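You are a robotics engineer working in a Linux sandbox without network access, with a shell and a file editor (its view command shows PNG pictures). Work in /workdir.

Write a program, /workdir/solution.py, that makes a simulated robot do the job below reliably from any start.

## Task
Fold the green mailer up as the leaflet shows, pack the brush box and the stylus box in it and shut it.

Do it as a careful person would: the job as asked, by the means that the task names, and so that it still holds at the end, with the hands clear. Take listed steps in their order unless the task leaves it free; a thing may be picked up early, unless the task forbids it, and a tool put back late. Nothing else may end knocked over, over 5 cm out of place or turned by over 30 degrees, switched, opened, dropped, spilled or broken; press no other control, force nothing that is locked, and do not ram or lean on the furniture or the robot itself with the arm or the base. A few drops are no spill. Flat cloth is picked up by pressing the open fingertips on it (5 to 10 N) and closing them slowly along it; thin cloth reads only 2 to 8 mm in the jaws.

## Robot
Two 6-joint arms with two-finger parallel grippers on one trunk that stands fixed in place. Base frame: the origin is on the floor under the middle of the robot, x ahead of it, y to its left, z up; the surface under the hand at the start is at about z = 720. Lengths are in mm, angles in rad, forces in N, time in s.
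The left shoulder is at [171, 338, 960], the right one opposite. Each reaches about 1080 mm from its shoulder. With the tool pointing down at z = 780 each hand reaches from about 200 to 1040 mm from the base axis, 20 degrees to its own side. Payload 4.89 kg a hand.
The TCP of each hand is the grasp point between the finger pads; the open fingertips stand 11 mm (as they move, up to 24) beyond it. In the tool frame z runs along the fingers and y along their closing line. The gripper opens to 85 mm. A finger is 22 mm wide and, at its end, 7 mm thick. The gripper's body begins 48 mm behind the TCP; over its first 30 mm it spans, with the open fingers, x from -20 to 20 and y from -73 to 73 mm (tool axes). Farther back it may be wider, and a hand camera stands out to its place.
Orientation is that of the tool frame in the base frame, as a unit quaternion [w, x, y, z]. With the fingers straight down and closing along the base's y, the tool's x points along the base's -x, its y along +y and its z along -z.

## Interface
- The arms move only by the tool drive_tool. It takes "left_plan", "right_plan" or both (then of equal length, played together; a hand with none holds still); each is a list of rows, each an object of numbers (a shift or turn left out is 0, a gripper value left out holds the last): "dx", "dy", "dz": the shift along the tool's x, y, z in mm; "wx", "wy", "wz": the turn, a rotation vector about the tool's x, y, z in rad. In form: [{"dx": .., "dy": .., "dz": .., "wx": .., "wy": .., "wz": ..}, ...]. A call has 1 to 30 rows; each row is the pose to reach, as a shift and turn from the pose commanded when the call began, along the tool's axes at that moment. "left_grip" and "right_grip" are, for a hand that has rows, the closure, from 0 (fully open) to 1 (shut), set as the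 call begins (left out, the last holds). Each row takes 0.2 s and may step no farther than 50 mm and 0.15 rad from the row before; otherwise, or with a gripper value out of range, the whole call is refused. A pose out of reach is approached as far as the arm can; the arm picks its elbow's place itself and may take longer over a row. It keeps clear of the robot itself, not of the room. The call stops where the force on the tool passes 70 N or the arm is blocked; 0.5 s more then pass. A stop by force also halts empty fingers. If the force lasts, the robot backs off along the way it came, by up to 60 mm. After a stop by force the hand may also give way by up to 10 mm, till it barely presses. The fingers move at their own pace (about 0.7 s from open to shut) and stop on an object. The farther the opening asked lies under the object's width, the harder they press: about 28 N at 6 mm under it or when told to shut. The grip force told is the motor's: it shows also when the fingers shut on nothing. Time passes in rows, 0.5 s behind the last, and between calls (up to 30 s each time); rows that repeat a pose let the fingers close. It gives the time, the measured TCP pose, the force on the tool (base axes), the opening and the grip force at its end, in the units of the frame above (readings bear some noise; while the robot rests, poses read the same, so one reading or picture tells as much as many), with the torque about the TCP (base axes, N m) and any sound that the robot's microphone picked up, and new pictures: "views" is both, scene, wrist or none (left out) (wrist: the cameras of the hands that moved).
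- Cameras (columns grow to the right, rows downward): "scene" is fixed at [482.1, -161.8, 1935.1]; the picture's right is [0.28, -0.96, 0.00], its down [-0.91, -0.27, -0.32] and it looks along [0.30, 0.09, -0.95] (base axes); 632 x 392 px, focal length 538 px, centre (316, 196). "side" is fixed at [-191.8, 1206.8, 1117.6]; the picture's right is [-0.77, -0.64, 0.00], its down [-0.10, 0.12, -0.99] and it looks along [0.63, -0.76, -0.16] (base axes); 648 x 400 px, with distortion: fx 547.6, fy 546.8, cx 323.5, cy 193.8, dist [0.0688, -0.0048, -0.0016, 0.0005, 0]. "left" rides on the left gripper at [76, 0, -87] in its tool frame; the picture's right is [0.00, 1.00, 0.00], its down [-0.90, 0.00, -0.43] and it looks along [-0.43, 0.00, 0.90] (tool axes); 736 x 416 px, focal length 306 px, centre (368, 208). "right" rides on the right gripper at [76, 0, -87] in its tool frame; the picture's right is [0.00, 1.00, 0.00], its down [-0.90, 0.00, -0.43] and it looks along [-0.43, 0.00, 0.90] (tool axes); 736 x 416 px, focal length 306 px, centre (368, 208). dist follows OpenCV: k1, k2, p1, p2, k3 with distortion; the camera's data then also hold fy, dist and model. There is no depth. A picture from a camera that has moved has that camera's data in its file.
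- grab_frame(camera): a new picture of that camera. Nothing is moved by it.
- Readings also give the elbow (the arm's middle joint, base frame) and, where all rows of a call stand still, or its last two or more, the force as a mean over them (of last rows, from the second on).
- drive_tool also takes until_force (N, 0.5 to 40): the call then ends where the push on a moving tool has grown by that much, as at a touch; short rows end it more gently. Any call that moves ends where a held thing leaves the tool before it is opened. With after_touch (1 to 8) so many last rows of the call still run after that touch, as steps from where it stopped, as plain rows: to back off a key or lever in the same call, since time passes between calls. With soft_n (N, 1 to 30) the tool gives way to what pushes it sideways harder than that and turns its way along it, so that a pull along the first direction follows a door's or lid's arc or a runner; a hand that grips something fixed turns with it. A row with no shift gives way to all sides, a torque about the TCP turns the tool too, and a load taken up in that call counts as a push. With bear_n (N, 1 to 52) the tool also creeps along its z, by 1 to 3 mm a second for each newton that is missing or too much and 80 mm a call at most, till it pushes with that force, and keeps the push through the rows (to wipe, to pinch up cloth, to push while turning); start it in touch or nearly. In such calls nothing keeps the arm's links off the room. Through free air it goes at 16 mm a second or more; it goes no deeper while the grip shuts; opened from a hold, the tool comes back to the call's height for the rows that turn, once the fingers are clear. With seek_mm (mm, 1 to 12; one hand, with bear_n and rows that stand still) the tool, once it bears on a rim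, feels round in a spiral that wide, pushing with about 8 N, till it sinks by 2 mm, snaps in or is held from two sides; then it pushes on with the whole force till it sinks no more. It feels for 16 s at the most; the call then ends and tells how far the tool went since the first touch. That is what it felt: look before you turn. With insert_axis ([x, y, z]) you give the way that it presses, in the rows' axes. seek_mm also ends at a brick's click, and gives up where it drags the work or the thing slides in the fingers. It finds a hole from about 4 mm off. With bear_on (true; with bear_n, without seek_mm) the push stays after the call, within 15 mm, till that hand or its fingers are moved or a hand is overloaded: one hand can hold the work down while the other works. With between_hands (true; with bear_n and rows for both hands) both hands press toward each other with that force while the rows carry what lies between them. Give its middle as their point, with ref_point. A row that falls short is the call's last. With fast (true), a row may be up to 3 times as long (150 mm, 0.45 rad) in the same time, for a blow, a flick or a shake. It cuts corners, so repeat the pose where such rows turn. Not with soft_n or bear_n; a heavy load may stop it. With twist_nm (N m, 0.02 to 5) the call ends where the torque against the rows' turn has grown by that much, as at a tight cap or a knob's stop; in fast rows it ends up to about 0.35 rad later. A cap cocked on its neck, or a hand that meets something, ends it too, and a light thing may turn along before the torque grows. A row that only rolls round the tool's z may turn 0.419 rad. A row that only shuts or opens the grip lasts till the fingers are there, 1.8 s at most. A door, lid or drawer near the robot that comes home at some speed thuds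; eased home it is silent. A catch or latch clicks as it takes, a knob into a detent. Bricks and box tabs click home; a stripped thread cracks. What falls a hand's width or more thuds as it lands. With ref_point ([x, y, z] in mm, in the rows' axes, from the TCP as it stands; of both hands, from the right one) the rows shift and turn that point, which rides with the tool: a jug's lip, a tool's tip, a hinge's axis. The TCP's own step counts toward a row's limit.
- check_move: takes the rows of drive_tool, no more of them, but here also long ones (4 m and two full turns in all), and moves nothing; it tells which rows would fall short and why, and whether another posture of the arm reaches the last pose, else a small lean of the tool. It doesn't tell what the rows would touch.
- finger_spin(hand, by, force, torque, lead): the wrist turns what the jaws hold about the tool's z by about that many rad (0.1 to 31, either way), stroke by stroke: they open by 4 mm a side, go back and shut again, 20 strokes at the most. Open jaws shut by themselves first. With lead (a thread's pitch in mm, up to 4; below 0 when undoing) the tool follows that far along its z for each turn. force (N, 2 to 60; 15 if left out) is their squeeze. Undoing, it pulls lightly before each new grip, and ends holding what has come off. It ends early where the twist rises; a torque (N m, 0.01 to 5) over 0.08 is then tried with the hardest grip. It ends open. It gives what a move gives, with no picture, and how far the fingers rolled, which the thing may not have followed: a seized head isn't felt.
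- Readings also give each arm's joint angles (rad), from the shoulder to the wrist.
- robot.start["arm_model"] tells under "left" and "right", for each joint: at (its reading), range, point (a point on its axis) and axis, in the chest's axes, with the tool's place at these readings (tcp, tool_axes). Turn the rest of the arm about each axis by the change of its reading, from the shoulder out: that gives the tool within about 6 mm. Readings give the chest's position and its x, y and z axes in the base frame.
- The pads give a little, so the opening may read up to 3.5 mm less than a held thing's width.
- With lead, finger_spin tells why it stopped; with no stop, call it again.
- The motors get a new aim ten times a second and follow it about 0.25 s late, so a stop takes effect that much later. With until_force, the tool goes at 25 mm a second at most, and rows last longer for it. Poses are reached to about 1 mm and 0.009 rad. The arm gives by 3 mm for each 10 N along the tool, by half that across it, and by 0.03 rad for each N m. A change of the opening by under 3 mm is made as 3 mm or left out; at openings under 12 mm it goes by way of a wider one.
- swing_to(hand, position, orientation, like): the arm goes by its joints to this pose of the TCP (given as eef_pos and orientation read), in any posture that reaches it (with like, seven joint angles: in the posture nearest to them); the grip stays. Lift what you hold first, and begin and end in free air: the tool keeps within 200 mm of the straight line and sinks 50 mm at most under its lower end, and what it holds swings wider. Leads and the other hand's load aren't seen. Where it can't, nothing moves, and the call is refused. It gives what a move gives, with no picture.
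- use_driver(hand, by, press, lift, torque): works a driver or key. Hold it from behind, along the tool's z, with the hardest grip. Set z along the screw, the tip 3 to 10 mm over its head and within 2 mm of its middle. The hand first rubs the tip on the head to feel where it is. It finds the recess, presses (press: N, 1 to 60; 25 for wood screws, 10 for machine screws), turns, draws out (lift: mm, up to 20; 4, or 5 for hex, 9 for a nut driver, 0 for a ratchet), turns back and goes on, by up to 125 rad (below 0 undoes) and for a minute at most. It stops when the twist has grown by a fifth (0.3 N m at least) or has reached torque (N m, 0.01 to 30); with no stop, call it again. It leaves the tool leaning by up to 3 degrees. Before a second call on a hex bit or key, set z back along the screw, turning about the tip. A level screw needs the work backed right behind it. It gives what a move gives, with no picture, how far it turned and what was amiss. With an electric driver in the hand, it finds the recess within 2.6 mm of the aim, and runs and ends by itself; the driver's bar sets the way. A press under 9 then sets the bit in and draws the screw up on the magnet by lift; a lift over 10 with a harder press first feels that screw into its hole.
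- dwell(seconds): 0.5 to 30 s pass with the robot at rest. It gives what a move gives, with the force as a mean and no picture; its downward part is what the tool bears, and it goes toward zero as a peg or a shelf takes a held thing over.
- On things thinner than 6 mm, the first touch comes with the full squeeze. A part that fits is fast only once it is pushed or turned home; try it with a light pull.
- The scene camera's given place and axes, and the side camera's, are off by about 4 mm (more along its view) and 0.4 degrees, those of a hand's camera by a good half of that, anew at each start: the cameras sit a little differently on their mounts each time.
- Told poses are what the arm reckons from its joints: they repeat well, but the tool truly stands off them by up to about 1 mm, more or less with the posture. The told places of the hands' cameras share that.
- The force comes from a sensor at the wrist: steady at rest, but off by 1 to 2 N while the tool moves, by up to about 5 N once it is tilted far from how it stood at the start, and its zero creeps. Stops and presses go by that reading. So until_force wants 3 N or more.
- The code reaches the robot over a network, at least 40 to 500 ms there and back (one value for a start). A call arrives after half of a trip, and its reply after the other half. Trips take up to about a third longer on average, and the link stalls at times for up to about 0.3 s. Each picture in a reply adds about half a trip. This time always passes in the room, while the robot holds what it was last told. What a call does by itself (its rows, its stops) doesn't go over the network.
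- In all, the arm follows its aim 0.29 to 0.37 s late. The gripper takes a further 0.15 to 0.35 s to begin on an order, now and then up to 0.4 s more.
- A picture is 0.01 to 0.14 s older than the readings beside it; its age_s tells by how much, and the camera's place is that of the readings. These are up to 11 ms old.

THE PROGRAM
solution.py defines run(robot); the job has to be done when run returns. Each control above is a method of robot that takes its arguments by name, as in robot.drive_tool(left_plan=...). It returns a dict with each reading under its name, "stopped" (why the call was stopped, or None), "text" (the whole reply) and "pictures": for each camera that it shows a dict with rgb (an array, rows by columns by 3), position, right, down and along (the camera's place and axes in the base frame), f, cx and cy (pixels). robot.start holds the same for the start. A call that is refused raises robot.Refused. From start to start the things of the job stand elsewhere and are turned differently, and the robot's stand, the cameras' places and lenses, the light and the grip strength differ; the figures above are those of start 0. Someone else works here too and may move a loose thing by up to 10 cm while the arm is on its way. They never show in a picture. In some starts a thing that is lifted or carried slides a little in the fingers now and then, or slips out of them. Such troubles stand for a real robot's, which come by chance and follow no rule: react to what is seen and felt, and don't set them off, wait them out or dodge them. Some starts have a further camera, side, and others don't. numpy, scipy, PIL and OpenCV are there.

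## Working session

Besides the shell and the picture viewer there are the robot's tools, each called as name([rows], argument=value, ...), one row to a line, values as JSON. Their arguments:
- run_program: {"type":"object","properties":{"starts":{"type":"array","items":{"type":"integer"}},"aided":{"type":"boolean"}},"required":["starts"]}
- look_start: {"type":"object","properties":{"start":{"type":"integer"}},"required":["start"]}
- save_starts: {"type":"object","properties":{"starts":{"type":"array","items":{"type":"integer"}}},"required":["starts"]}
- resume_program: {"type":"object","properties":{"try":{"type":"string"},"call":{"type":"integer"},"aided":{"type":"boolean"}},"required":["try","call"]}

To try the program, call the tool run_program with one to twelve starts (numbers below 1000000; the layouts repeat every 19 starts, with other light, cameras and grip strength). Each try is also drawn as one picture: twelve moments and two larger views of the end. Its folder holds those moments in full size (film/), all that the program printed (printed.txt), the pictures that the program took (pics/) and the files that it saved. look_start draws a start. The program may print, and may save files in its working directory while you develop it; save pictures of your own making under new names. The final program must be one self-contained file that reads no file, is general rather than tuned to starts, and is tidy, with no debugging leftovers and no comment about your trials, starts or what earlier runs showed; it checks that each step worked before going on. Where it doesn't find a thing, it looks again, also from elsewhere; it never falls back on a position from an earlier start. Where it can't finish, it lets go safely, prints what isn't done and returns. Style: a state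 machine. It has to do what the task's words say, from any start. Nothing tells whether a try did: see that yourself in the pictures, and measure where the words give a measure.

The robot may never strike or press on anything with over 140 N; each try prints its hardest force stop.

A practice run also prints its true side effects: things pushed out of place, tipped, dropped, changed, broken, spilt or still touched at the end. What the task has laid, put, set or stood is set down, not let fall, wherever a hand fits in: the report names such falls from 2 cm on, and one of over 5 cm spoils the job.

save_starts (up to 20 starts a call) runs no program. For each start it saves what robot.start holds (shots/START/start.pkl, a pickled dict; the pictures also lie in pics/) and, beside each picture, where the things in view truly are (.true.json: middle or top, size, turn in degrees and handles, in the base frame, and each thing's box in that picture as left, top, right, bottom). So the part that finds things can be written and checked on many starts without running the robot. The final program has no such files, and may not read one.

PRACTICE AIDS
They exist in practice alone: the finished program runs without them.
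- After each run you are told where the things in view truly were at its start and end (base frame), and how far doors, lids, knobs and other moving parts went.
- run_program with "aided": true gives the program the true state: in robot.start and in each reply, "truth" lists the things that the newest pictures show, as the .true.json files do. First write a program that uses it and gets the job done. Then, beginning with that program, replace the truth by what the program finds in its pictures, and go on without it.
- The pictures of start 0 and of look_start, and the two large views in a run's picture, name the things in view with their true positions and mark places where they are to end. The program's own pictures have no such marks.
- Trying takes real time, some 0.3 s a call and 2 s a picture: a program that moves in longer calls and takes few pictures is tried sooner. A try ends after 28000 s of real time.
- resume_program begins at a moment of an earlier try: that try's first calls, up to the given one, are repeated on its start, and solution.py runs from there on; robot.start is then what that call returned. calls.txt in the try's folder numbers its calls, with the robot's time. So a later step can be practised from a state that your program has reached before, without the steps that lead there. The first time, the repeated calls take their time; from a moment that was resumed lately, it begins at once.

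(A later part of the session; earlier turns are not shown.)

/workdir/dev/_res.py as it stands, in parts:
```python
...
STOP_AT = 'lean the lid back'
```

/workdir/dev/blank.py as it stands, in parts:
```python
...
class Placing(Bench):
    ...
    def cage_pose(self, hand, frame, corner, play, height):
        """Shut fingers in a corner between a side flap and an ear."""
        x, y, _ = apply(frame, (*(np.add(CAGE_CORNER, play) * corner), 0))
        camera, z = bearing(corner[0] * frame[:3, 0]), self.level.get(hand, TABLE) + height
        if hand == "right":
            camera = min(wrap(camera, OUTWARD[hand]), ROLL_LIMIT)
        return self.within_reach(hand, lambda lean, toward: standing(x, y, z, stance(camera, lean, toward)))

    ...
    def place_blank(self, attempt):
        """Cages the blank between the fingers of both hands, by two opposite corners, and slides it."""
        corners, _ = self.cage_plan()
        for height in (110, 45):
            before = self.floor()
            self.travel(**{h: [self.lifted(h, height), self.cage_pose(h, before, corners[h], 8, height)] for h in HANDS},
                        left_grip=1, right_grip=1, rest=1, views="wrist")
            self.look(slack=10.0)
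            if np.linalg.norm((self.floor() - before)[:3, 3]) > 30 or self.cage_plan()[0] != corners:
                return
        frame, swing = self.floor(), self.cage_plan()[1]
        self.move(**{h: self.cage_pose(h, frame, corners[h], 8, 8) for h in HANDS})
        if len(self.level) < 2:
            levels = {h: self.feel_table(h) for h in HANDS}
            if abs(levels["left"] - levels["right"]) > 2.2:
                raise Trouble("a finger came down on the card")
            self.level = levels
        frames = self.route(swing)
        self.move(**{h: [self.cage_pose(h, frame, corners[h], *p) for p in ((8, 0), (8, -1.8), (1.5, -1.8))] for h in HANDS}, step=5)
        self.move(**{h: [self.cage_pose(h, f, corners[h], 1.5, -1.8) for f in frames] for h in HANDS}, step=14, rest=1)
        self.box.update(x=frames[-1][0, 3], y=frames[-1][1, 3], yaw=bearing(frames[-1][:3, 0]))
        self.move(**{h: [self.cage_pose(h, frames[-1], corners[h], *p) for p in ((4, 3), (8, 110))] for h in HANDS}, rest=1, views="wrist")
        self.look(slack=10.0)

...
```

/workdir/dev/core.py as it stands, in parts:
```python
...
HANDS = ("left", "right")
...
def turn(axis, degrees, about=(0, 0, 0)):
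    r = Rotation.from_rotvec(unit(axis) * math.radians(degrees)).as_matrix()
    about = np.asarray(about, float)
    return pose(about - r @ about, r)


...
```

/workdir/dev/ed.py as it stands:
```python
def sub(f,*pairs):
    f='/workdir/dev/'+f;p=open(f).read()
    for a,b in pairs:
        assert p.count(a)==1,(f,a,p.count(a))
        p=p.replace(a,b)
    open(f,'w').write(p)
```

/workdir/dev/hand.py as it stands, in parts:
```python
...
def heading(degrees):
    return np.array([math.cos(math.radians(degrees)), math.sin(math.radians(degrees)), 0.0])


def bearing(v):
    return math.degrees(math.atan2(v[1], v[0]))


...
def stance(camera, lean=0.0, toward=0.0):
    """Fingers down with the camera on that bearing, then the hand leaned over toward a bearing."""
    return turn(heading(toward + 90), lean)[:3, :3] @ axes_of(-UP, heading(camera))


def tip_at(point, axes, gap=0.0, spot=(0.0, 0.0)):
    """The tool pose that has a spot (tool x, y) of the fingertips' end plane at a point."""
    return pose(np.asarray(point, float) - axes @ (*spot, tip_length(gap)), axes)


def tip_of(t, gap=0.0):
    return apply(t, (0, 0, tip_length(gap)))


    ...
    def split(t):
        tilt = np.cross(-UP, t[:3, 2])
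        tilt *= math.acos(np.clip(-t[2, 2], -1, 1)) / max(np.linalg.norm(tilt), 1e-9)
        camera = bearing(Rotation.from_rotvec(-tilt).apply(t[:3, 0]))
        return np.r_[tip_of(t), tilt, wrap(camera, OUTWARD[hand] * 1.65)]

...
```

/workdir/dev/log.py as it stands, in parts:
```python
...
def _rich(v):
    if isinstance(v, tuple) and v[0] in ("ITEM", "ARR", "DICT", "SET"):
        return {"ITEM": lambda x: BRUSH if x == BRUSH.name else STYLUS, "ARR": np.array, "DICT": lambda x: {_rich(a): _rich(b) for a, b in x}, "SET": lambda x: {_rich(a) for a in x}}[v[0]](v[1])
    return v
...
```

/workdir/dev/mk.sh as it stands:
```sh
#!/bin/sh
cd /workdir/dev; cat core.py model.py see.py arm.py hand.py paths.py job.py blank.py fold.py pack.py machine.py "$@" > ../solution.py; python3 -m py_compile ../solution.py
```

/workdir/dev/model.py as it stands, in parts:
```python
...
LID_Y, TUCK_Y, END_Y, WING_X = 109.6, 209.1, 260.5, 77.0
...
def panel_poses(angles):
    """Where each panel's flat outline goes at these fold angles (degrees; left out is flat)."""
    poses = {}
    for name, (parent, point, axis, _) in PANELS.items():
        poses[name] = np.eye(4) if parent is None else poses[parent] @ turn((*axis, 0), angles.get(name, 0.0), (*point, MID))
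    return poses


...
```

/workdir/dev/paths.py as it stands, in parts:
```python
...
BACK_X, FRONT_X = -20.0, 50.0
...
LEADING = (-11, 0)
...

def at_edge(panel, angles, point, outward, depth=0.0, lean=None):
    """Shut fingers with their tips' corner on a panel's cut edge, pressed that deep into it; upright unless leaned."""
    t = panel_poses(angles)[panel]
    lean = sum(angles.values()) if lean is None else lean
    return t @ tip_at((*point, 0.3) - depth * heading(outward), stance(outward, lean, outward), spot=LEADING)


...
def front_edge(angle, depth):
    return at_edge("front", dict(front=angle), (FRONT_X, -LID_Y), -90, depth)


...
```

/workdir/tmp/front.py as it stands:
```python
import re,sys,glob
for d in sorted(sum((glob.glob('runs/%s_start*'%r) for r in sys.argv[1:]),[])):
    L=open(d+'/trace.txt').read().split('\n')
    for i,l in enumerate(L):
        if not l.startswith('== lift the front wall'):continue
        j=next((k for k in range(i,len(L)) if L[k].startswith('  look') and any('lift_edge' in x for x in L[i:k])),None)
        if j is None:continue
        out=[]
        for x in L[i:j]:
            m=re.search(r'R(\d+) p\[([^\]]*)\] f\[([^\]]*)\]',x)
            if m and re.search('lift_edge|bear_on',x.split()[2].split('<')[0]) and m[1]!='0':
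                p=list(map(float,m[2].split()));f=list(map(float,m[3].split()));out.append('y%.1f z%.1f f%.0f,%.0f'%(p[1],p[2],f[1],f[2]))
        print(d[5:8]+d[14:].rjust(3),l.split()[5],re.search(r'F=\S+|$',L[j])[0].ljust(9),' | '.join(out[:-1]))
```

View /workdir/runs/052_start47/film.png

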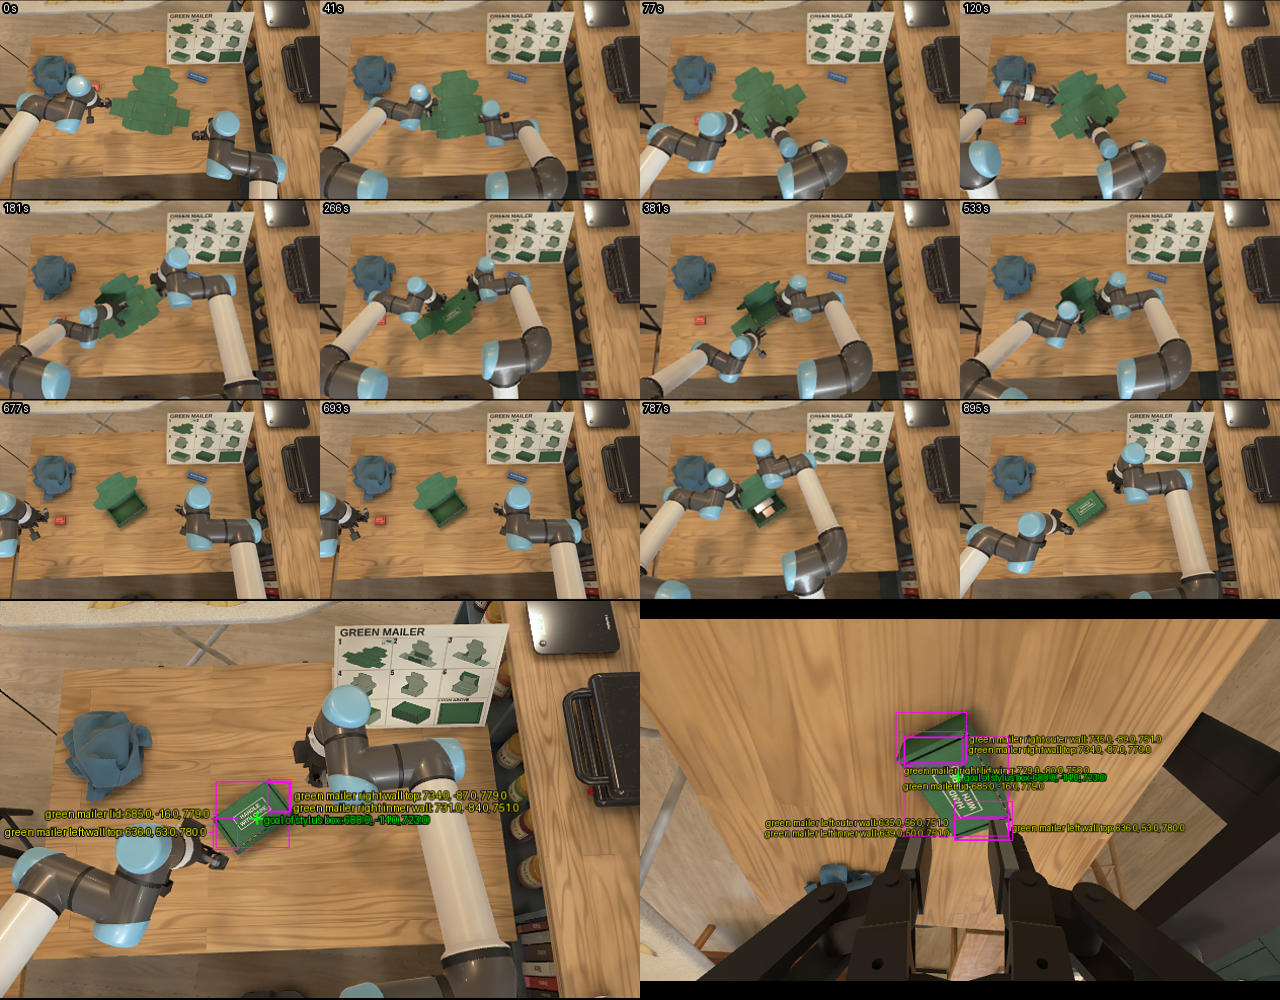

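```bash
cd /workdir; sed -n 14,20p runs/052_start47/calls.txt | cut -c1-900; grep -n "^17 " runs/052_start47/trace.txt; cat dev/dry.py; cat dev/rs.py; grep -c "passed its limit" runs/0[45]*/trace.txt | grep -v ":0"
```

```text
14 33.7 s drive_tool
15 36.1 s drive_tool
16 37.8 s drive_tool
17 41.3 s drive_tool
18 43.7 s drive_tool
19 45.6 s drive_tool
20 47.6 s drive_tool
23:17 t41.3 place_blank:1149 L22 p[-206.9  -18.8    0.1] f[ 1.  -2.   1.8] g0.0 R22 p[106.  -42.5   0. ] f[ 1.2 -0.1  2.2] g0.0 STOP stopped in row 14 (right hand): the force on the tool passed its limit at 70 N (the readings are from after th
# kinematic dry run of solution.py: catches code errors, row limits, unreachable rows and near misses in travel()
import sys,pickle,io,contextlib,os,json,glob,traceback
exec(''.join(open(f'/workdir/dev/{n}.py').read() for n in('core','model','see','arm','hand','paths','job','blank','fold','pack','machine','fake')))
np.set_printoptions(precision=1, suppress=True, linewidth=200)
R=Rotation
ST=int(sys.argv[1]);QUICK=len(sys.argv)>2
S=pickle.load(open(f'/workdir/shots/{ST}/start.pkl','rb'))
TRUE={}
for f in glob.glob(f'/workdir/shots/{ST}/pics/*.true.json'):
    t=json.load(open(f));t=t.get('things',t) if isinstance(t,dict) else t
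    TRUE.update({x['name']:x for x in t})
err=lambda *a:print(*a)
def fit(views,state,free,reaches=None):return dict(state),{n:(10,10) for n in PANELS}
Bench.look=lambda s,*a,**k:None
Bench.measure=lambda s,v,st,*a,**k:(dict(st),1)
_views=Bench.views
Bench.views=lambda s,*c:_views(s,*c) if 'found' not in s.facts else [dict(S['pictures'][k],camera=k) for k in c]
PLACE={i:np.array([*x['centre'][:2],x['yaw']+(0 if x['size'][0]>x['size'][1] else 90)],float) for i in(BRUSH,STYLUS) for n,x in TRUE.items() if i.name in n}
Placing.spot=lambda s,v,i,base=0:PLACE[i].copy() if not base else np.array([*apply(s.floor(),(0,30,0))[:2],s.box['yaw']])
def share_inside(*a):return 1
def lid_gape(*a):return 0
_sd=Job.set_down
def _set_down(s,i,t,*a):
    PLACE[i][:2]=tip_of(t)[:2];return _sd(s,i,t,*a)
Job.set_down=_set_down
CUR=[None,None];STATE=['']
_tr=Bench.travel
def _travel(s,*a,**k):
    CUR[:]=s,'<'.join(f.name for f in traceback.extract_stack()[::-1] if f.name not in('go','_travel','<module>','run','act'))
    try:return _tr(s,*a,**k)
    finally:CUR[0]=None
Bench.travel=_travel
def _press(s,h,t,n=0):
    s.work(**{h:t});s.clicks+=STATE[0].startswith('seat')
Bench.press=_press
_bs=build_states
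def build_states(job):
    d.job=job
    def wrapd(st):
        def act(a):
            STATE[0]=st.name;st.act(a)
            if st.name=='calibrate the cameras':job.box.update(x=job.box['x']+5,y=job.box['y']+4,yaw=job.box['yaw']+2)
            if st.name=='lift the front wall':job.box.update(x=job.box['x']+2,y=job.box['y']+4,yaw=job.box['yaw']+3)
        return st._replace(act=act)
    return [wrapd(s) for s in _bs(job)]
def seg(a,b,c,e):
    s=np.linspace(0,1,14)[:,None];return np.linalg.norm((a+s*(b-a))[:,None]-(c+s*(e-c))[None],axis=2).min()
class Dry:
    class Refused(Exception):pass
    def __init__(s):
        s.start=S;s.r=dict(S);s.t=0;s.n=0
        s.arms={h:Arm(S['arm_model'][h],np.array(S['chest position'])) for h in HANDS}
        s.q={h:np.array(S[h+'_joint angles']) for h in s.arms}
        s.T={h:pose(S[h+'_eef_pos'],R.from_quat(np.roll(S[h+'_orientation'],-1)).as_matrix()) for h in s.arms}
    def out(s,**k):
        r=dict(s.r,time_s=s.t,stopped=None,text='',pictures={});r.update(k)
        for h,T in s.T.items():
            r[h+'_eef_pos']=list(T[:3,3]);r[h+'_orientation']=list(np.roll(R.from_matrix(T[:3,:3]).as_quat(),1));r[h+'_joint angles']=list(s.q[h])
            low=apply(T,gripper_parts(r[h+'_finger_gap'])[0])[:,2].min()
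            r[h+'_wrist_force']=[0,0,max(0,722-low)*2.7];r[h+'_grip_force']=20
            if any(f.name=='lift_edge' for f in traceback.extract_stack()) and k.get('push'):r[h+"_wrist_force"]=T[:3,0]*22+(0,0,5)
            if r[h+'_finger_gap']==0:r[h+'_finger_gap']=2
        return r
    def links(s,h):
        t,ax,p=s.arms[h].forward(s.q[h]);return [(p[2],p[3],55),(p[3],p[4],50),(p[4],apply(t,(0,0,-200)),52),(apply(t,(0,0,-200)),apply(t,(0,0,-60)),45)]
    def drive_tool(s,**k):
        s.n+=1;n=0;log={};qs={};tag=f'{STATE[0]} call {s.n}'
        for h in s.T:
            rows=k.get(h+'_plan')
            if not rows:continue
            assert 1<=len(rows)<=30 and n in(0,len(rows));n=len(rows);a=s.T[h];p=a;bad=0;log[h]=[];qs[h]=[];low=999
            if h+'_grip' in k:assert 0<=k[h+'_grip']<=1;s.r[h+'_finger_gap']=85*(1-k[h+'_grip'])
            for w in rows:
                b=a@pose([w.get(x,0) for x in('dx','dy','dz')],R.from_rotvec([w.get(x,0) for x in('wx','wy','wz')]).as_matrix())
                assert np.linalg.norm(b[:3,3]-p[:3,3])<=50 and np.linalg.norm(rotvec(p,b))<=.15
                q=s.arms[h].inverse(b,s.q[h]);p=b;log[h].append(b)
                if q is None:bad+=1
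                else:s.q[h]=q;low=min(low,s.arms[h].forward(q)[2][3][2])
                qs[h].append(s.q[h])
            if low<835:err(f'{tag} {h}: forearm end at {low:.0f}')
            if bad:err(f'{tag} {h}: {bad}/{n} rows out of reach, end {p[:3,3].round()} q {s.q[h].round(1)}')
            s.T[h]=p
        near=(999,)
        for i in range(n):
            for h in qs:s.q[h]=qs[h][i]
            near=min(near,min((round(seg(a,b,c,e)-r1-r2),j,m,i) for j,(a,b,r1) in enumerate(s.links('left')) for m,(c,e,r2) in enumerate(s.links('right'))))
        if near[0]<30:err(f'{tag}: arms {near}')
        if CUR[0] and not QUICK:
            g=CUR[0];Mi=np.linalg.inv(g.floor());worst={}
            for i in range(n):
                P={h:Mi@(log[h][i] if h in log else s.T[h]) for h in s.T};gp={h:s.r[h+'_finger_gap'] for h in s.T}
                for h in log:
                    for nm,(dd,part) in clear(P[h],gp[h],g.box,5).items():
                        if nm not in('table','floor') or dd<-1.5:worst[h[0],nm]=min(worst.get((h[0],nm),(99,)),(round(dd),part,i))
                if np.linalg.norm(P['left'][:3,3]-P['right'][:3,3])<330:
                    dd,part=hh(P['left'],gp['left'],P['right'],gp['right'])
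                    if dd<20:worst['HH']=min(worst.get('HH',(99,)),(round(dd),part,i))
            if worst:err(f'{tag} {CUR[1]} rows {n}:',str(worst).replace("'",""))
        s.t+=.2*n+.9
        fr=[f.name for f in traceback.extract_stack()]
        return s.out(stopped='touch' if 'feel_table' in fr else None,push=len(log)==2)
    def grab_frame(s,camera):return s.out(pictures={camera:S['pictures'][camera]})
    def dwell(s,seconds):s.t+=seconds;return s.out()
def _feel(s,h):s.move(**{h:raised(s.aim[h],-8)});return 720.
Placing.feel_table=_feel
d=Dry()
run(d)
print('dry',ST,d.n,'calls',round(d.t),'s')
# usage: rs.py RUN CALL|statename[#k] [STOP_AT] [extra files] -> builds solution.py resuming there; prints the call
import sys,glob,subprocess,os
run=sorted(glob.glob('/workdir/runs/%03d_start%s'%(int(sys.argv[1].split('_')[0]),(sys.argv[1].split('_')+['*'])[1])))[0]
rows=[eval(l) for l in open(run+'/states.txt')]
key,_,k=sys.argv[2].partition('#')
m=[r for r in rows if str(r['n'])==key or r['state']==key][int(k or 1)-1]
open('/workdir/dev/_res.py','w').write('RESUME = %r\nSTOP_AT = %r\n'%(m,sys.argv[3] if len(sys.argv)>3 and sys.argv[3] else None))
subprocess.run(['/workdir/dev/mk.sh','log.py','_res.py',*sys.argv[4:]])
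print(os.path.basename(run),m['n'],m['state'])
runs/052_start47/trace.txt:1
```

View /workdir/runs/052_start47/film/01_41s.png

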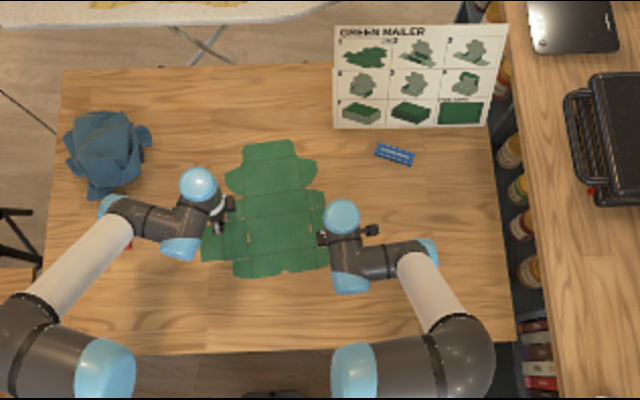

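```bash
cd /workdir/dev; cat > h1.py <<'E'
def HOOK(g):
    move0 = g.move
    def move(left=None, right=None, step=40.0, **k):
        if step == 14 and left is not None and right is not None:
            print("n", len(left))
            st = move0(left=left, right=right, step=step, **k)
            print(g.last["text"][:1500])
            for h in HANDS: print(h, np.array([t[:3, 3] for t in (left if h == "left" else right)]).round(0).tolist())
            raise SystemExit
        return move0(left=left, right=right, step=step, **k)
    g.move = move
    try: g.place_blank(0)
    except SystemExit: pass
    return True
E
python3 rs.py 52_47 "place the blank" "" h1.py
```

```text
052_start47 10 place the blank
```

resume_program(try="052_start47", call=10, aided=true)

```text
start 47: the program ran to its end; ended at 43 s after 7 calls; force stops 0; side effects: post box right front ear is still touched; post box right side is still touched; picture: runs/053_start47/film.png
truly, at the start (base frame, mm): green mailer middle [668.0, -136.0, 721.0], turned -102.0 degrees; brush box middle [853.0, -400.0, 729.0], turned -111.0 degrees; green mailer inside top [672.0, -136.0, 723.0], turned -102.0 degrees; stylus box middle [813.0, 161.0, 729.0], turned -89.0 degrees; green mailer left inner wall middle [705.0, 42.0, 721.0], turned to -0.0 degrees (shut 90.0, open 0.0); green mailer left wall top middle [698.0, 11.0, 721.0], turned to -0.0 degrees (shut 90.0, open 0.0); green mailer left front ear middle [612.0, -14.0, 721.0], turned to -0.0 degrees (shut 90.0, open 0.0); green mailer left outer wall middle [692.0, -21.0, 721.0], turned to -0.0 degrees (shut 90.0, open 0.0); green mailer left back ear middle [767.0, -47.0, 721.0], turned to 0.0 degrees (shut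 90.0, open 0.0); green mailer front wall middle [589.0, -119.0, 721.0], turned to 0.0 degrees (shut 90.0, open 0.0); green mailer left lid wing middle [844.0, -72.0, 721.0], turned to 0.0 degrees (shut 90.0, open 0.0); green mailer back wall middle [747.0, -152.0, 721.0], turned to -0.0 degrees (shut 90.0, open 0.0); green mailer right inner wall middle [631.0, -313.0, 721.0], turned to -0.0 degrees (shut 90.0, open 0.0); green mailer right front ear middle [568.0, -225.0, 721.0], turned to -0.0 degrees (shut 90.0, open 0.0); green mailer right wall top middle [637.0, -282.0, 721.0], turned to -0.0 degrees (shut 90.0, open 0.0); green mailer right outer wall middle [644.0, -251.0, 721.0], turned to -0.0 degrees (shut 90.0, open 0.0)
truly, at the end (base frame, mm): green mailer middle [680.0, -27.0, 722.0], turned -59.0 degrees; brush box middle [853.0, -400.0, 729.0], turned -111.0 degrees; green mailer inside top [683.0, -25.0, 723.0], turned -59.0 degrees; stylus box middle [637.0, 330.0, 729.0], turned -89.0 degrees; green mailer right front ear middle [667.0, -159.0, 722.0], turned to -0.0 degrees (shut 90.0, open 0.0); green mailer left back ear middle [692.0, 106.0, 722.0], turned to 0.0 degrees (shut 90.0, open 0.0); green mailer left wall top middle [603.0, 102.0, 722.0], turned to 0.0 degrees (shut 90.0, open 0.0); green mailer right wall top middle [757.0, -155.0, 722.0], turned to 0.0 degrees (shut 90.0, open 0.0); green mailer right outer wall middle [740.0, -127.0, 722.0], turned to -0.0 degrees (shut 90.0, open 0.0); green mailer left outer wall middle [619.0, 74.0, 722.0], turned to 0.0 degrees (shut 90.0, open 0.0); green mailer left inner wall middle [587.0, 129.0, 722.0], turned to 0.0 degrees (shut 90.0, open 0.0); green mailer right inner wall middle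 [773.0, -182.0, 722.0], turned to 0.0 degrees (shut 90.0, open 0.0); green mailer left lid wing middle [766.0, 140.0, 722.0], turned to 0.0 degrees (shut 90.0, open 0.0); green mailer right back ear middle [803.0, -78.0, 722.0], turned to 0.0 degrees (shut 90.0, open 0.0); green mailer left front ear middle [557.0, 25.0, 722.0], turned to 0.0 degrees (shut 90.0, open 0.0); green mailer front wall middle [611.0, -68.0, 722.0], turned to 0.0 degrees (shut 90.0, open 0.0)
truly, parts that move: green mailer left inner wall turns from 90 (shut) to 0 (open) degrees: -0 at the start, -0 to -0 on the way, 0 at the end; green mailer left wall top turns from 90 (shut) to 0 (open) degrees: -0 at the start, -0 to -0 on the way, 0 at the end; green mailer left front ear turns from 90 (shut) to 0 (open) degrees: -0 at the start, -0 to -0 on the way, 0 at the end; green mailer left outer wall turns from 90 (shut) to 0 (open) degrees: -0 at the start, -0 to -0 on the way, 0 at the end; green mailer left back ear turns from 90 (shut) to 0 (open) degrees: 0 at the start, 0 to 0 on the way, 0 at the end; green mailer front wall turns from 90 (shut) to 0 (open) degrees: 0 at the start, 0 to 0 on the way, 0 at the end; green mailer left lid wing turns from 90 (shut) to 0 (open) degrees: 0 at the start, 0 to 0 on the way, 0 at the end; green mailer back wall turns from 90 (shut) to 0 (open) degrees: -0 at the start, -0 to -0 on the way, -0 at the end
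n 13
time_s: 43.1
left_eef_pos: [653.5, 131.1, 743.4]
left_orientation: [0.002, 0.484, 0.875, 0.0]
left_wrist_force: [1.7, -2.9, 5.1]
left_moment: [0.06, -0.07, -0.01]
left_finger_gap: 0.0
left_grip_force: 27.6
left_joint angles: [0.248, 0.731, 0.0, 1.679, 2.414, 1.571, -0.763]
left_elbow: [332.8, 344.2, 1276.9]
right_eef_pos: [703.0, -179.6, 743.6]
right_orientation: [0.002, 0.875, -0.483, 0.001]
right_wrist_force: [-3.6, -2.5, 7.5]
right_moment: [0.04, 0.04, 0.05]
right_finger_gap: 0.0
right_grip_force: 27.1
right_joint angles: [0.162, 0.775, 0.0, 1.583, 2.356, 1.576, -1.969]
right_elbow: [352.1, -364.9, 1264.0]
left joints allow a turn about the tool's z of: [2.269, -3.665]
right joints allow a turn about the tool's z of: [4.887, -1.047]
chest position: [-0.1, -0.1, 960.0]
chest axes: [[1.0, 0.0, 0.0003], [0.0, 1.0, 0.0001], [-0.0003, -0.0001, 1.0]]
left [[754.0, -6.0, 742.0], [751.0, 2.0, 742.0], [747.0, 11.0, 742.0], [744.0, 19.0, 742.0], [740.0, 28.0, 742.0], [720.0, 35.0, 742.0], [700.0, 48.0, 742.0], [692.0, 65.0, 742.0], [685.0, 81.0, 742.0], [678.0, 96.0, 742.0], [670.0, 109.0, 742.0], [660.0, 121.0, 742.0], [652.0, 132.0, 742.0]]
right [[579.0, -268.0, 742.0], [575.0, -260.0, 742.0], [572.0, -251.0, 742.0], [568.0, -243.0, 742.0], [565.0, -234.0, 742.0], [570.0, -242.0, 742.0], [576.0, -242.0, 742.0], [597.0, -235.0, 742.0], [618.0, -227.0, 742.0], [640.0, -217.0, 742.0], [662.0, -206.0, 742.0], [682.0, -194.0, 742.0], [704.0, -180.0, 742.0]]
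```

```bash
cd /workdir/dev && cat > /tmp/e.py <<'E'
exec(open('ed.py').read())
sub('blank.py',("""        self.move(**{h: [self.cage_pose(h, f, corners[h], 1.5, -1.8) for f in frames] for h in HANDS}, step=14, rest=1)
        self.box.update(x=frames[-1][0, 3], y=frames[-1][1, 3], yaw=bearing(frames[-1][:3, 0]))
        self.move(**{h: [self.cage_pose(h, frames[-1], corners[h], *p) for p in ((4, 3), (8, 110))] for h in HANDS}, rest=1, views="wrist")
""","""        ways = {h: np.array([self.cage_pose(h, f, corners[h], 1.5, -1.8) for f in frames]) for h in HANDS}
        self.move(**ways, step=14, rest=1)
        frame = frames[np.argmin(sum(np.linalg.norm((ways[h] - self.aim[h])[:, :3, 3], axis=1) for h in HANDS))]
        self.box.update(x=frame[0, 3], y=frame[1, 3], yaw=bearing(frame[:3, 0]))
        self.move(**{h: [self.cage_pose(h, frame, corners[h], *p) for p in ((4, 3), (8, 110))] for h in HANDS}, rest=1, views="wrist")
"""))
sub('paths.py',('''def at_edge(panel, angles, point, outward, depth=0.0, lean=None):
    """Shut fingers with their tips' corner on a panel's cut edge, pressed that deep into it; upright unless leaned."""
    t = panel_poses(angles)[panel]
    lean = sum(angles.values()) if lean is None else lean
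    return t @ tip_at((*point, 0.3) - depth * heading(outward), stance(outward, lean, outward), spot=LEADING)
''','''def at_edge(panel, angles, point, outward, depth):
    """Shut, upright fingers with their tips' corner on a panel's cut edge, pressed that deep into it."""
    axes = stance(outward, sum(angles.values()), outward)
    return panel_poses(angles)[panel] @ tip_at((*point, 0.3) - depth * heading(outward), axes, spot=LEADING)
'''),('''    return at_edge("front", dict(front=angle), (FRONT_X, -LID_Y), -90, depth)
''','''    """Once the edge is off the table the fingers tip sideways, which brings one corner of theirs down below it."""
    t = at_edge("front", dict(front=angle), (FRONT_X, -LID_Y), -90, depth)
    return turn((0, 1, 0), np.interp(angle, (1, 15), (0, 21)), tip_of(t) - (6.5, 0, 0)) @ t
'''))
E
python3 /tmp/e.py; python3 rs.py 52_46 "lift the front wall" "fold the front wall"
```

```text
052_start46 39 lift the front wall
```

resume_program(try="052_start46", call=39, aided=true)

```text
start 46: the program ran to its end; ended at 165 s after 15 calls; force stops 0; side effects: post box is still touched; picture: runs/054_start46/film.png
truly, at the start (base frame, mm): green mailer middle [824.0, -73.0, 721.0], turned 47.0 degrees; brush box middle [912.0, -349.0, 729.0], turned -154.0 degrees; green mailer inside top [821.0, -70.0, 723.0], turned 47.0 degrees; stylus box middle [888.0, 258.0, 729.0], turned -71.0 degrees; green mailer tuck flap middle [652.0, 87.0, 721.0], turned to -0.0 degrees (shut 90.0, open 0.0); green mailer right lid wing middle [773.0, 108.0, 721.0], turned to 0.0 degrees (shut 90.0, open 0.0); green mailer lid middle [707.0, 36.0, 721.0], turned to -0.0 degrees (shut 90.0, open 0.0); green mailer left inner wall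 middle [701.0, -206.0, 721.0], turned to -0.0 degrees (shut 90.0, open 0.0); green mailer left wall top middle [722.0, -183.0, 721.0], turned to -0.0 degrees (shut 90.0, open 0.0); green mailer left front ear middle [809.0, -205.0, 721.0], turned to -0.0 degrees (shut 90.0, open 0.0); green mailer right back ear middle [839.0, 60.0, 721.0], turned to 0.0 degrees (shut 90.0, open 0.0); green mailer left outer wall middle [744.0, -159.0, 721.0], turned to -0.0 degrees (shut 90.0, open 0.0); green mailer back wall middle [765.0, -18.0, 721.0], turned to -0.0 degrees (shut 90.0, open 0.0); green mailer left lid wing middle [640.0, -36.0, 721.0], turned to 0.0 degrees (shut 90.0, open 0.0); green mailer left back ear middle [693.0, -98.0, 721.0], turned to 0.0 degrees (shut 90.0, open 0.0); green mailer front wall middle [883.0, -127.0, 721.0], turned to 0.0 degrees (shut 90.0, open 0.0)
truly, at the end (base frame, mm): green mailer middle [682.0, -22.0, 721.0], turned -55.0 degrees; brush box middle [912.0, -349.0, 729.0], turned -154.0 degrees; green mailer inside top [686.0, -20.0, 723.0], turned -55.0 degrees; stylus box middle [888.0, 258.0, 729.0], turned -71.0 degrees; green mailer back wall middle [737.0, 16.0, 747.0], turned to 59.1 degrees (shut 90.0, open 0.0); green mailer front wall middle [619.0, -66.0, 735.0], turned to 29.1 degrees (shut 90.0, open 0.0); green mailer lid middle [759.0, 31.0, 820.0], turned to 16.6 degrees (shut 90.0, open 0.0); green mailer left back ear middle [675.0, 103.0, 745.0], turned to 0.0 degrees (shut 90.0, open 0.0); green mailer left outer wall middle [615.0, 74.0, 722.0], turned to 0.0 degrees (shut 90.0, open 0.0); green mailer right back ear middle [797.0, -73.0, 745.0], turned to 0.0 degrees (shut 90.0, open 0.0); green mailer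 right outer wall middle [749.0, -119.0, 722.0], turned to 0.1 degrees (shut 90.0, open 0.0); green mailer left lid wing middle [703.0, 111.0, 820.0], turned to 1.4 degrees (shut 90.0, open 0.0); green mailer left front ear middle [559.0, 23.0, 735.0], turned to 0.0 degrees (shut 90.0, open 0.0); green mailer left wall top middle [597.0, 101.0, 722.0], turned to 0.0 degrees (shut 90.0, open 0.0); green mailer right lid wing middle [815.0, -50.0, 820.0], turned to 0.0 degrees (shut 90.0, open 0.0); green mailer right front ear middle [681.0, -154.0, 735.0], turned to 0.0 degrees (shut 90.0, open 0.0)
truly, parts that move: green mailer tuck flap turns from 90 (shut) to 0 (open) degrees: -0 at the start, -0 to -0 on the way, -0 at the end; green mailer right lid wing turns from 90 (shut) to 0 (open) degrees: 0 at the start, 0 to 0 on the way, 0 at the end; green mailer lid turns from 90 (shut) to 0 (open) degrees: -0 at the start, -0 to 33.9 on the way, 16.6 at the end; green mailer left inner wall turns from 90 (shut) to 0 (open) degrees: -0 at the start, -0 to -0 on the way, 0 at the end; green mailer left wall top turns from 90 (shut) to 0 (open) degrees: -0 at the start, -0 to -0 on the way, 0 at the end; green mailer left front ear turns from 90 (shut) to 0 (open) degrees: -0 at the start, -0 to -0 on the way, 0 at the end; green mailer right back ear turns from 90 (shut) to 0 (open) degrees: 0 at the start, 0 to 0 on the way, 0 at the end; green mailer left outer wall turns from 90 (shut) to 0 (open) degrees: -0 at the start, -0 to -0 on the way, 0 at the end
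t165 fmax36 repeats: {'place the blank': 2}
```

```bash
cd /workdir/dev && cat > rsm.py <<'E'
# usage: rsm.py "state[#k]" STOP_AT run_start... [extra.py] -> one build that resumes any of these
import sys,glob,subprocess,os
key,_,k=sys.argv[1].partition('#');ms=[]
for a in sys.argv[3:]:
    if a.endswith('.py'):continue
    run=sorted(glob.glob('/workdir/runs/%03d_start%s'%(int(a.split('_')[0]),a.split('_')[1])))[0]
    m=[r for r in map(eval,open(run+'/states.txt')) if r['state']==key][int(k or 1)-1];ms.append(m);print(os.path.basename(run),m['n'])
open('/workdir/dev/_res.py','w').write('''RESUMES = %r\nSTOP_AT = %r
_run1 = run
def run(robot):
    global RESUME
    RESUME = min(RESUMES, key=lambda m: sum(np.linalg.norm(_rich(m["job"]["aim"])[h][:3, 3] - robot.start[h + "_eef_pos"]) for h in HANDS))
    return _run1(robot)
'''%(ms,sys.argv[2] or None))
subprocess.run(['/workdir/dev/mk.sh','log.py','_res.py',*[a for a in sys.argv[3:] if a.endswith('.py')]])
E
python3 rsm.py "lift the front wall" "fold the front wall" 52_43 52_45 52_48 47_35 47_36; cd ..; python3 tmp/front.py 054
```

```text
052_start43 32
052_start45 39
052_start48 42
047_start35 39
047_start36 31
054 46 #1 F=29(+1)  y-128.0 z0.2 f-2,6 | y-128.0 z0.2 f-2,4 | y-120.3 z0.2 f-15,7 | y-118.6 z8.5 f-13,1 | y-92.1 z49.7 f-17,18
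```

resume_program(try="052_start43", call=32, aided=true)

```text
start 43: the program ran to its end; ended at 182 s after 24 calls; force stops 0; side effects: post box is still touched; picture: runs/055_start43/film.png
truly, at the start (base frame, mm): green mailer middle [794.0, -18.0, 721.0], turned 179.0 degrees; brush box middle [909.0, -337.0, 729.0], turned -155.0 degrees; green mailer inside top [794.0, -22.0, 723.0], turned 179.0 degrees; stylus box middle [881.0, 214.0, 729.0], turned -87.0 degrees; green mailer right front ear middle [687.0, 63.0, 721.0], turned to -0.0 degrees (shut 90.0, open 0.0); green mailer front wall middle [795.0, 62.0, 721.0], turned to 0.0 degrees (shut 90.0, open 0.0); green mailer right outer wall middle [676.0, -16.0, 721.0], turned to -0.0 degrees (shut 90.0, open 0.0); green mailer right wall top middle [644.0, -16.0, 721.0], turned to -0.0 degrees (shut 90.0, open 0.0); green mailer right inner wall middle [612.0, -16.0, 721.0], turned to -0.0 degrees (shut 90.0, open 0.0); green mailer left front ear middle [902.0, 60.0, 721.0], turned to -0.0 degrees (shut 90.0, open 0.0); green mailer right lid wing middle [694.0, -176.0, 721.0], turned to 0.0 degrees (shut 90.0, open 0.0); green mailer right back ear middle [685.0, -96.0, 721.0], turned to 0.0 degrees (shut 90.0, open 0.0); green mailer left outer wall middle [911.0, -19.0, 721.0], turned to -0.0 degrees (shut 90.0, open 0.0); green mailer back wall middle [793.0, -99.0, 721.0], turned to -0.0 degrees (shut 90.0, open 0.0); blue shorts middle [976.0, 384.0, 752.0], its own corners (two of the hem, then the upper outer ends) [[963.0, 337.0, 721.0], [1089.0, 349.0, 721.0], [1094.0, 458.0, 726.0], [963.0, 483.0, 723.0]], the middle of its top edge [1053.0, 408.0,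 721.0], 18% lying open; green mailer left wall top middle [944.0, -20.0, 721.0], turned to -0.0 degrees (shut 90.0, open 0.0)
truly, at the end (base frame, mm): green mailer middle [683.0, -22.0, 721.0], turned -59.0 degrees; brush box middle [909.0, -337.0, 729.0], turned -155.0 degrees; green mailer inside top [687.0, -19.0, 723.0], turned -59.0 degrees; stylus box middle [881.0, 214.0, 729.0], turned -87.0 degrees; green mailer back wall middle [740.0, 13.0, 746.0], turned to 58.0 degrees (shut 90.0, open 0.0); green mailer front wall middle [619.0, -61.0, 738.0], turned to 34.7 degrees (shut 90.0, open 0.0); green mailer lid middle [765.0, 28.0, 819.0], turned to 16.4 degrees (shut 90.0, open 0.0); green mailer left back ear middle [684.0, 105.0, 745.0], turned to 0.0 degrees (shut 90.0, open 0.0); green mailer left outer wall middle [622.0, 79.0, 722.0], turned to 0.1 degrees (shut 90.0, open 0.0); green mailer right back ear middle [795.0, -79.0, 745.0], turned to 0.0 degrees (shut 90.0, open 0.0); green mailer right outer wall middle [744.0, -122.0, 722.0], turned to 0.1 degrees (shut 90.0, open 0.0); green mailer left lid wing middle [714.0, 112.0, 819.0], turned to 1.3 degrees (shut 90.0, open 0.0); green mailer left front ear middle [564.0, 32.0, 737.0], turned to 0.0 degrees (shut 90.0, open 0.0); green mailer left wall top middle [605.0, 107.0, 722.0], turned to 0.1 degrees (shut 90.0, open 0.0); green mailer right lid wing middle [816.0, -56.0, 819.0], turned to 0.0 degrees (shut 90.0, open 0.0); green mailer right front ear middle [675.0, -152.0, 737.0], turned to 0.0 degrees (shut 90.0, open 0.0)
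truly, parts that move: green mailer right front ear turns from 90 (shut) to 0 (open) degrees: -0 at the start, -0 to -0 on the way, 0 at the end; green mailer front wall turns from 90 (shut) to 0 (open) degrees: 0 at the start, 0 to 65.3 on the way, 34.7 at the end; green mailer right outer wall turns from 90 (shut) to 0 (open) degrees: -0 at the start, -0 to 0.1 on the way, 0.1 at the end; green mailer right wall top turns from 90 (shut) to 0 (open) degrees: -0 at the start, -0 to -0 on the way, 0 at the end; green mailer right inner wall turns from 90 (shut) to 0 (open) degrees: -0 at the start, -0 to -0 on the way, 0 at the end; green mailer left front ear turns from 90 (shut) to 0 (open) degrees: -0 at the start, -0 to -0 on the way, 0 at the end; green mailer right lid wing turns from 90 (shut) to 0 (open) degrees: 0 at the start, 0 to 0 on the way, 0 at the end; green mailer right back ear turns from 90 (shut) to 0 (open) degrees: 0 at the start, 0 to 0 on the way, 0 at the end
t182 fmax36 repeats: {'lift the front wall': 2}
```

resume_program(try="052_start45", call=39, aided=true)

```text
start 45: the program ran to its end; ended at 226 s after 33 calls; force stops 0; side effects: post box is still touched; picture: runs/056_start45/film.png
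truly, at the start (base frame, mm): green mailer middle [826.0, -2.0, 721.0], turned 91.0 degrees; brush box middle [947.0, -244.0, 729.0], turned 63.0 degrees; green mailer inside top [822.0, -2.0, 723.0], turned 91.0 degrees; stylus box middle [931.0, 276.0, 729.0], turned -68.0 degrees; green mailer left lid wing middle [667.0, -102.0, 721.0], turned to 0.0 degrees (shut 90.0, open 0.0); green mailer right lid wing middle [665.0, 94.0, 721.0], turned to 0.0 degrees (shut 90.0, open 0.0); green mailer right back ear middle [745.0, 105.0, 721.0], turned to 0.0 degrees (shut 90.0, open 0.0); green mailer right inner wall middle [823.0, 180.0, 721.0], turned to -0.0 degrees (shut 90.0, open 0.0); green mailer left back ear middle [748.0, -110.0, 721.0], turned to 0.0 degrees (shut 90.0, open 0.0); green mailer right wall top middle [824.0, 148.0, 721.0], turned to -0.0 degrees (shut 90.0, open 0.0); green mailer right outer wall middle [824.0, 116.0, 721.0], turned to -0.0 degrees (shut 90.0, open 0.0); green mailer tuck flap middle [591.0, -5.0, 721.0], turned to -0.0 degrees (shut 90.0, open 0.0); green mailer lid middle [666.0, -4.0, 721.0], turned to -0.0 degrees (shut 90.0, open 0.0); green mailer left inner wall middle [828.0, -183.0, 721.0], turned to -0.0 degrees (shut 90.0, open 0.0); green mailer left wall top middle [827.0, -152.0, 721.0], turned to -0.0 degrees (shut 90.0, open 0.0); green mailer left outer wall middle [827.0, -119.0, 721.0], turned to -0.0 degrees (shut 90.0, open 0.0)
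truly, at the end (base frame, mm): green mailer middle [686.0, -20.0, 721.0], turned -55.0 degrees; brush box middle [947.0, -244.0, 729.0], turned 63.0 degrees; green mailer inside top [690.0, -17.0, 723.0], turned -55.0 degrees; stylus box middle [931.0, 276.0, 729.0], turned -68.0 degrees; green mailer back wall middle [741.0, 19.0, 746.0], turned to 58.4 degrees (shut 90.0, open 0.0); green mailer front wall middle [627.0, -62.0, 740.0], turned to 40.5 degrees (shut 90.0, open 0.0); green mailer lid middle [764.0, 35.0, 819.0], turned to 16.4 degrees (shut 90.0, open 0.0); green mailer left back ear middle [678.0, 106.0, 745.0], turned to 0.0 degrees (shut 90.0, open 0.0); green mailer left outer wall middle [618.0, 76.0, 722.0], turned to 0.1 degrees (shut 90.0, open 0.0); green mailer right back ear middle [802.0, -69.0, 745.0], turned to 0.0 degrees (shut 90.0, open 0.0); green mailer right outer wall middle [754.0, -116.0, 722.0], turned to 0.1 degrees (shut 90.0, open 0.0); green mailer left lid wing middle [707.0, 115.0, 820.0], turned to 1.3 degrees (shut 90.0, open 0.0); green mailer left front ear middle [565.0, 26.0, 739.0], turned to 0.0 degrees (shut 90.0, open 0.0); green mailer left wall top middle [599.0, 102.0, 722.0], turned to 0.0 degrees (shut 90.0, open 0.0); green mailer right lid wing middle [821.0, -45.0, 819.0], turned to 0.0 degrees (shut 90.0, open 0.0); green mailer right front ear middle [689.0, -149.0, 739.0], turned to 0.0 degrees (shut 90.0, open 0.0)
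truly, parts that move: green mailer left lid wing turns from 90 (shut) to 0 (open) degrees: 0 at the start, -0.9 to 6.7 on the way, 1.3 at the end; green mailer right lid wing turns from 90 (shut) to 0 (open) degrees: 0 at the start, 0 to 0 on the way, 0 at the end; green mailer right back ear turns from 90 (shut) to 0 (open) degrees: 0 at the start, 0 to 0.1 on the way, 0 at the end; green mailer right inner wall turns from 90 (shut) to 0 (open) degrees: -0 at the start, -0 to -0 on the way, 0 at the end; green mailer left back ear turns from 90 (shut) to 0 (open) degrees: 0 at the start, 0 to 0 on the way, 0 at the end; green mailer right wall top turns from 90 (shut) to 0 (open) degrees: -0 at the start, -0 to -0 on the way, 0 at the end; green mailer right outer wall turns from 90 (shut) to 0 (open) degrees: -0 at the start, -0 to 0.1 on the way, 0.1 at the end; green mailer tuck flap turns from 90 (shut) to 0 (open) degrees: -0 at the start, -0 to -0 on the way, -0 at the end
t226 fmax36 repeats: {'place the blank': 2, 'lift the front wall': 3}
```

resume_program(try="047_start36", call=31, aided=true)

```text
start 36: the program ran to its end; ended at 193 s after 24 calls; force stops 0; side effects: post box is still touched; picture: runs/057_start36/film.png
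truly, at the start (base frame, mm): green mailer middle [726.0, 7.0, 721.0], turned -101.0 degrees; brush box middle [861.0, -274.0, 729.0], turned -119.0 degrees; green mailer inside top [730.0, 6.0, 723.0], turned -101.0 degrees; stylus box middle [783.0, 275.0, 729.0], turned -60.0 degrees; green mailer right inner wall middle [693.0, -171.0, 721.0], turned to -0.0 degrees (shut 90.0, open 0.0); green mailer right wall top middle [699.0, -140.0, 721.0], turned to -0.0 degrees (shut 90.0, open 0.0); green mailer right front ear middle [629.0, -84.0, 721.0], turned to -0.0 degrees (shut 90.0, open 0.0); green mailer right outer wall middle [705.0, -108.0, 721.0], turned to -0.0 degrees (shut 90.0, open 0.0); green mailer left front ear middle [668.0, 127.0, 721.0], turned to -0.0 degrees (shut 90.0, open 0.0); green mailer left inner wall middle [759.0, 185.0, 721.0], turned to -0.0 degrees (shut 90.0, open 0.0); green mailer left wall top middle [754.0, 154.0, 721.0], turned to -0.0 degrees (shut 90.0, open 0.0); green mailer right back ear middle [784.0, -113.0, 721.0], turned to 0.0 degrees (shut 90.0, open 0.0); green mailer left outer wall middle [748.0, 123.0, 721.0], turned to -0.0 degrees (shut 90.0, open 0.0); green mailer front wall middle [647.0, 22.0, 721.0], turned to 0.0 degrees (shut 90.0, open 0.0); blue shorts middle [876.0, 433.0, 752.0], its own corners (two of the hem, then the upper outer ends) [[863.0, 387.0, 721.0], [989.0, 399.0, 721.0], [994.0, 507.0, 726.0], [863.0, 533.0, 723.0]], the middle of its top edge [953.0, 458.0, 721.0], 18% lying open; green mailer right lid wing middle [865.0, -118.0, 721.0], turned to 0.0 degrees (shut 90.0, open 0.0)
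truly, at the end (base frame, mm): green mailer middle [683.0, -23.0, 721.0], turned -57.0 degrees; brush box middle [861.0, -274.0, 729.0], turned -119.0 degrees; green mailer inside top [686.0, -21.0, 723.0], turned -57.0 degrees; stylus box middle [783.0, 275.0, 729.0], turned -60.0 degrees; green mailer back wall middle [739.0, 14.0, 746.0], turned to 57.8 degrees (shut 90.0, open 0.0); green mailer front wall middle [620.0, -64.0, 738.0], turned to 34.1 degrees (shut 90.0, open 0.0); green mailer lid middle [763.0, 30.0, 819.0], turned to 16.4 degrees (shut 90.0, open 0.0); green mailer left back ear middle [679.0, 103.0, 745.0], turned to 0.0 degrees (shut 90.0, open 0.0); green mailer left outer wall middle [618.0, 75.0, 722.0], turned to 0.1 degrees (shut 90.0, open 0.0); green mailer right back ear middle [797.0, -76.0, 745.0], turned to 0.0 degrees (shut 90.0, open 0.0); green mailer right outer wall middle [748.0, -121.0, 722.0], turned to 0.1 degrees (shut 90.0, open 0.0); green mailer left front ear middle [562.0, 26.0, 737.0], turned to 0.0 degrees (shut 90.0, open 0.0); green mailer left lid wing middle [709.0, 111.0, 819.0], turned to 1.4 degrees (shut 90.0, open 0.0); green mailer right front ear middle [680.0, -154.0, 737.0], turned to 0.0 degrees (shut 90.0, open 0.0); green mailer left wall top middle [601.0, 102.0, 722.0], turned to 0.0 degrees (shut 90.0, open 0.0); green mailer right lid wing middle [817.0, -52.0, 819.0], turned to 0.0 degrees (shut 90.0, open 0.0)
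truly, parts that move: green mailer right inner wall turns from 90 (shut) to 0 (open) degrees: -0 at the start, -0 to -0 on the way, 0 at the end; green mailer right wall top turns from 90 (shut) to 0 (open) degrees: -0 at the start, -0 to -0 on the way, 0 at the end; green mailer right front ear turns from 90 (shut) to 0 (open) degrees: -0 at the start, -0 to -0 on the way, 0 at the end; green mailer right outer wall turns from 90 (shut) to 0 (open) degrees: -0 at the start, -0 to 0.1 on the way, 0.1 at the end; green mailer left front ear turns from 90 (shut) to 0 (open) degrees: -0 at the start, -0 to -0 on the way, 0 at the end; green mailer left inner wall turns from 90 (shut) to 0 (open) degrees: -0 at the start, -0 to -0 on the way, 0 at the end; green mailer left wall top turns from 90 (shut) to 0 (open) degrees: -0 at the start, -0 to -0 on the way, 0 at the end; green mailer right back ear turns from 90 (shut) to 0 (open) degrees: 0 at the start, 0 to 0 on the way, 0 at the end
t192 fmax35 repeats: {'place the blank': 2, 'lift the front wall': 2}
```

```bash
cd /workdir; python3 tmp/front.py 055 056 057
```

```text
055 43 #1 F=0(-3)   y-127.8 z-0.1 f-0,5 | y-127.8 z-0.1 f0,3 | y-120.1 z0.1 f-14,7 | y-118.0 z8.1 f-11,-2 | y-87.7 z44.7 f-0,-2
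055 43 #2 F=35(+0)  y-128.0 z-0.1 f-3,7 | y-127.8 z-0.1 f-1,2 | y-120.4 z0.0 f-16,4 | y-118.3 z9.3 f-14,-1 | y-84.9 z53.4 f-13,17
056 45 #1 F=0(-2)   y-128.5 z-0.1 f-2,7 | y-128.5 z-0.1 f1,4 | y-120.8 z0.1 f-14,7 | y-119.3 z8.9 f-11,-1 | y-89.0 z44.8 f-0,-0
056 45 #2 F=7(-4)   y-129.1 z0.0 f-2,7 | y-129.1 z0.0 f-2,4 | y-120.8 z0.2 f-14,6 | y-118.9 z8.9 f-14,-0 | y-84.2 z46.4 f-1,0
056 45 #3 F=40(-0)  y-128.6 z-0.1 f-0,6 | y-128.6 z-0.1 f0,4 | y-120.5 z0.1 f-10,6 | y-118.7 z9.7 f-11,1 | y-80.0 z48.9 f-4,1
057 36 #1 F=1(-2)   y-128.9 z0.2 f-3,6 | y-128.9 z0.2 f-1,3 | y-121.5 z0.1 f-16,6 | y-114.7 z10.1 f-1,-1 | y-88.8 z44.4 f-1,-1
057 36 #2 F=34(-0)  y-128.7 z0.1 f-2,7 | y-128.7 z0.1 f0,1 | y-121.5 z0.2 f-18,6 | y-120.1 z8.6 f-18,-1 | y-85.9 z53.3 f-14,17
```

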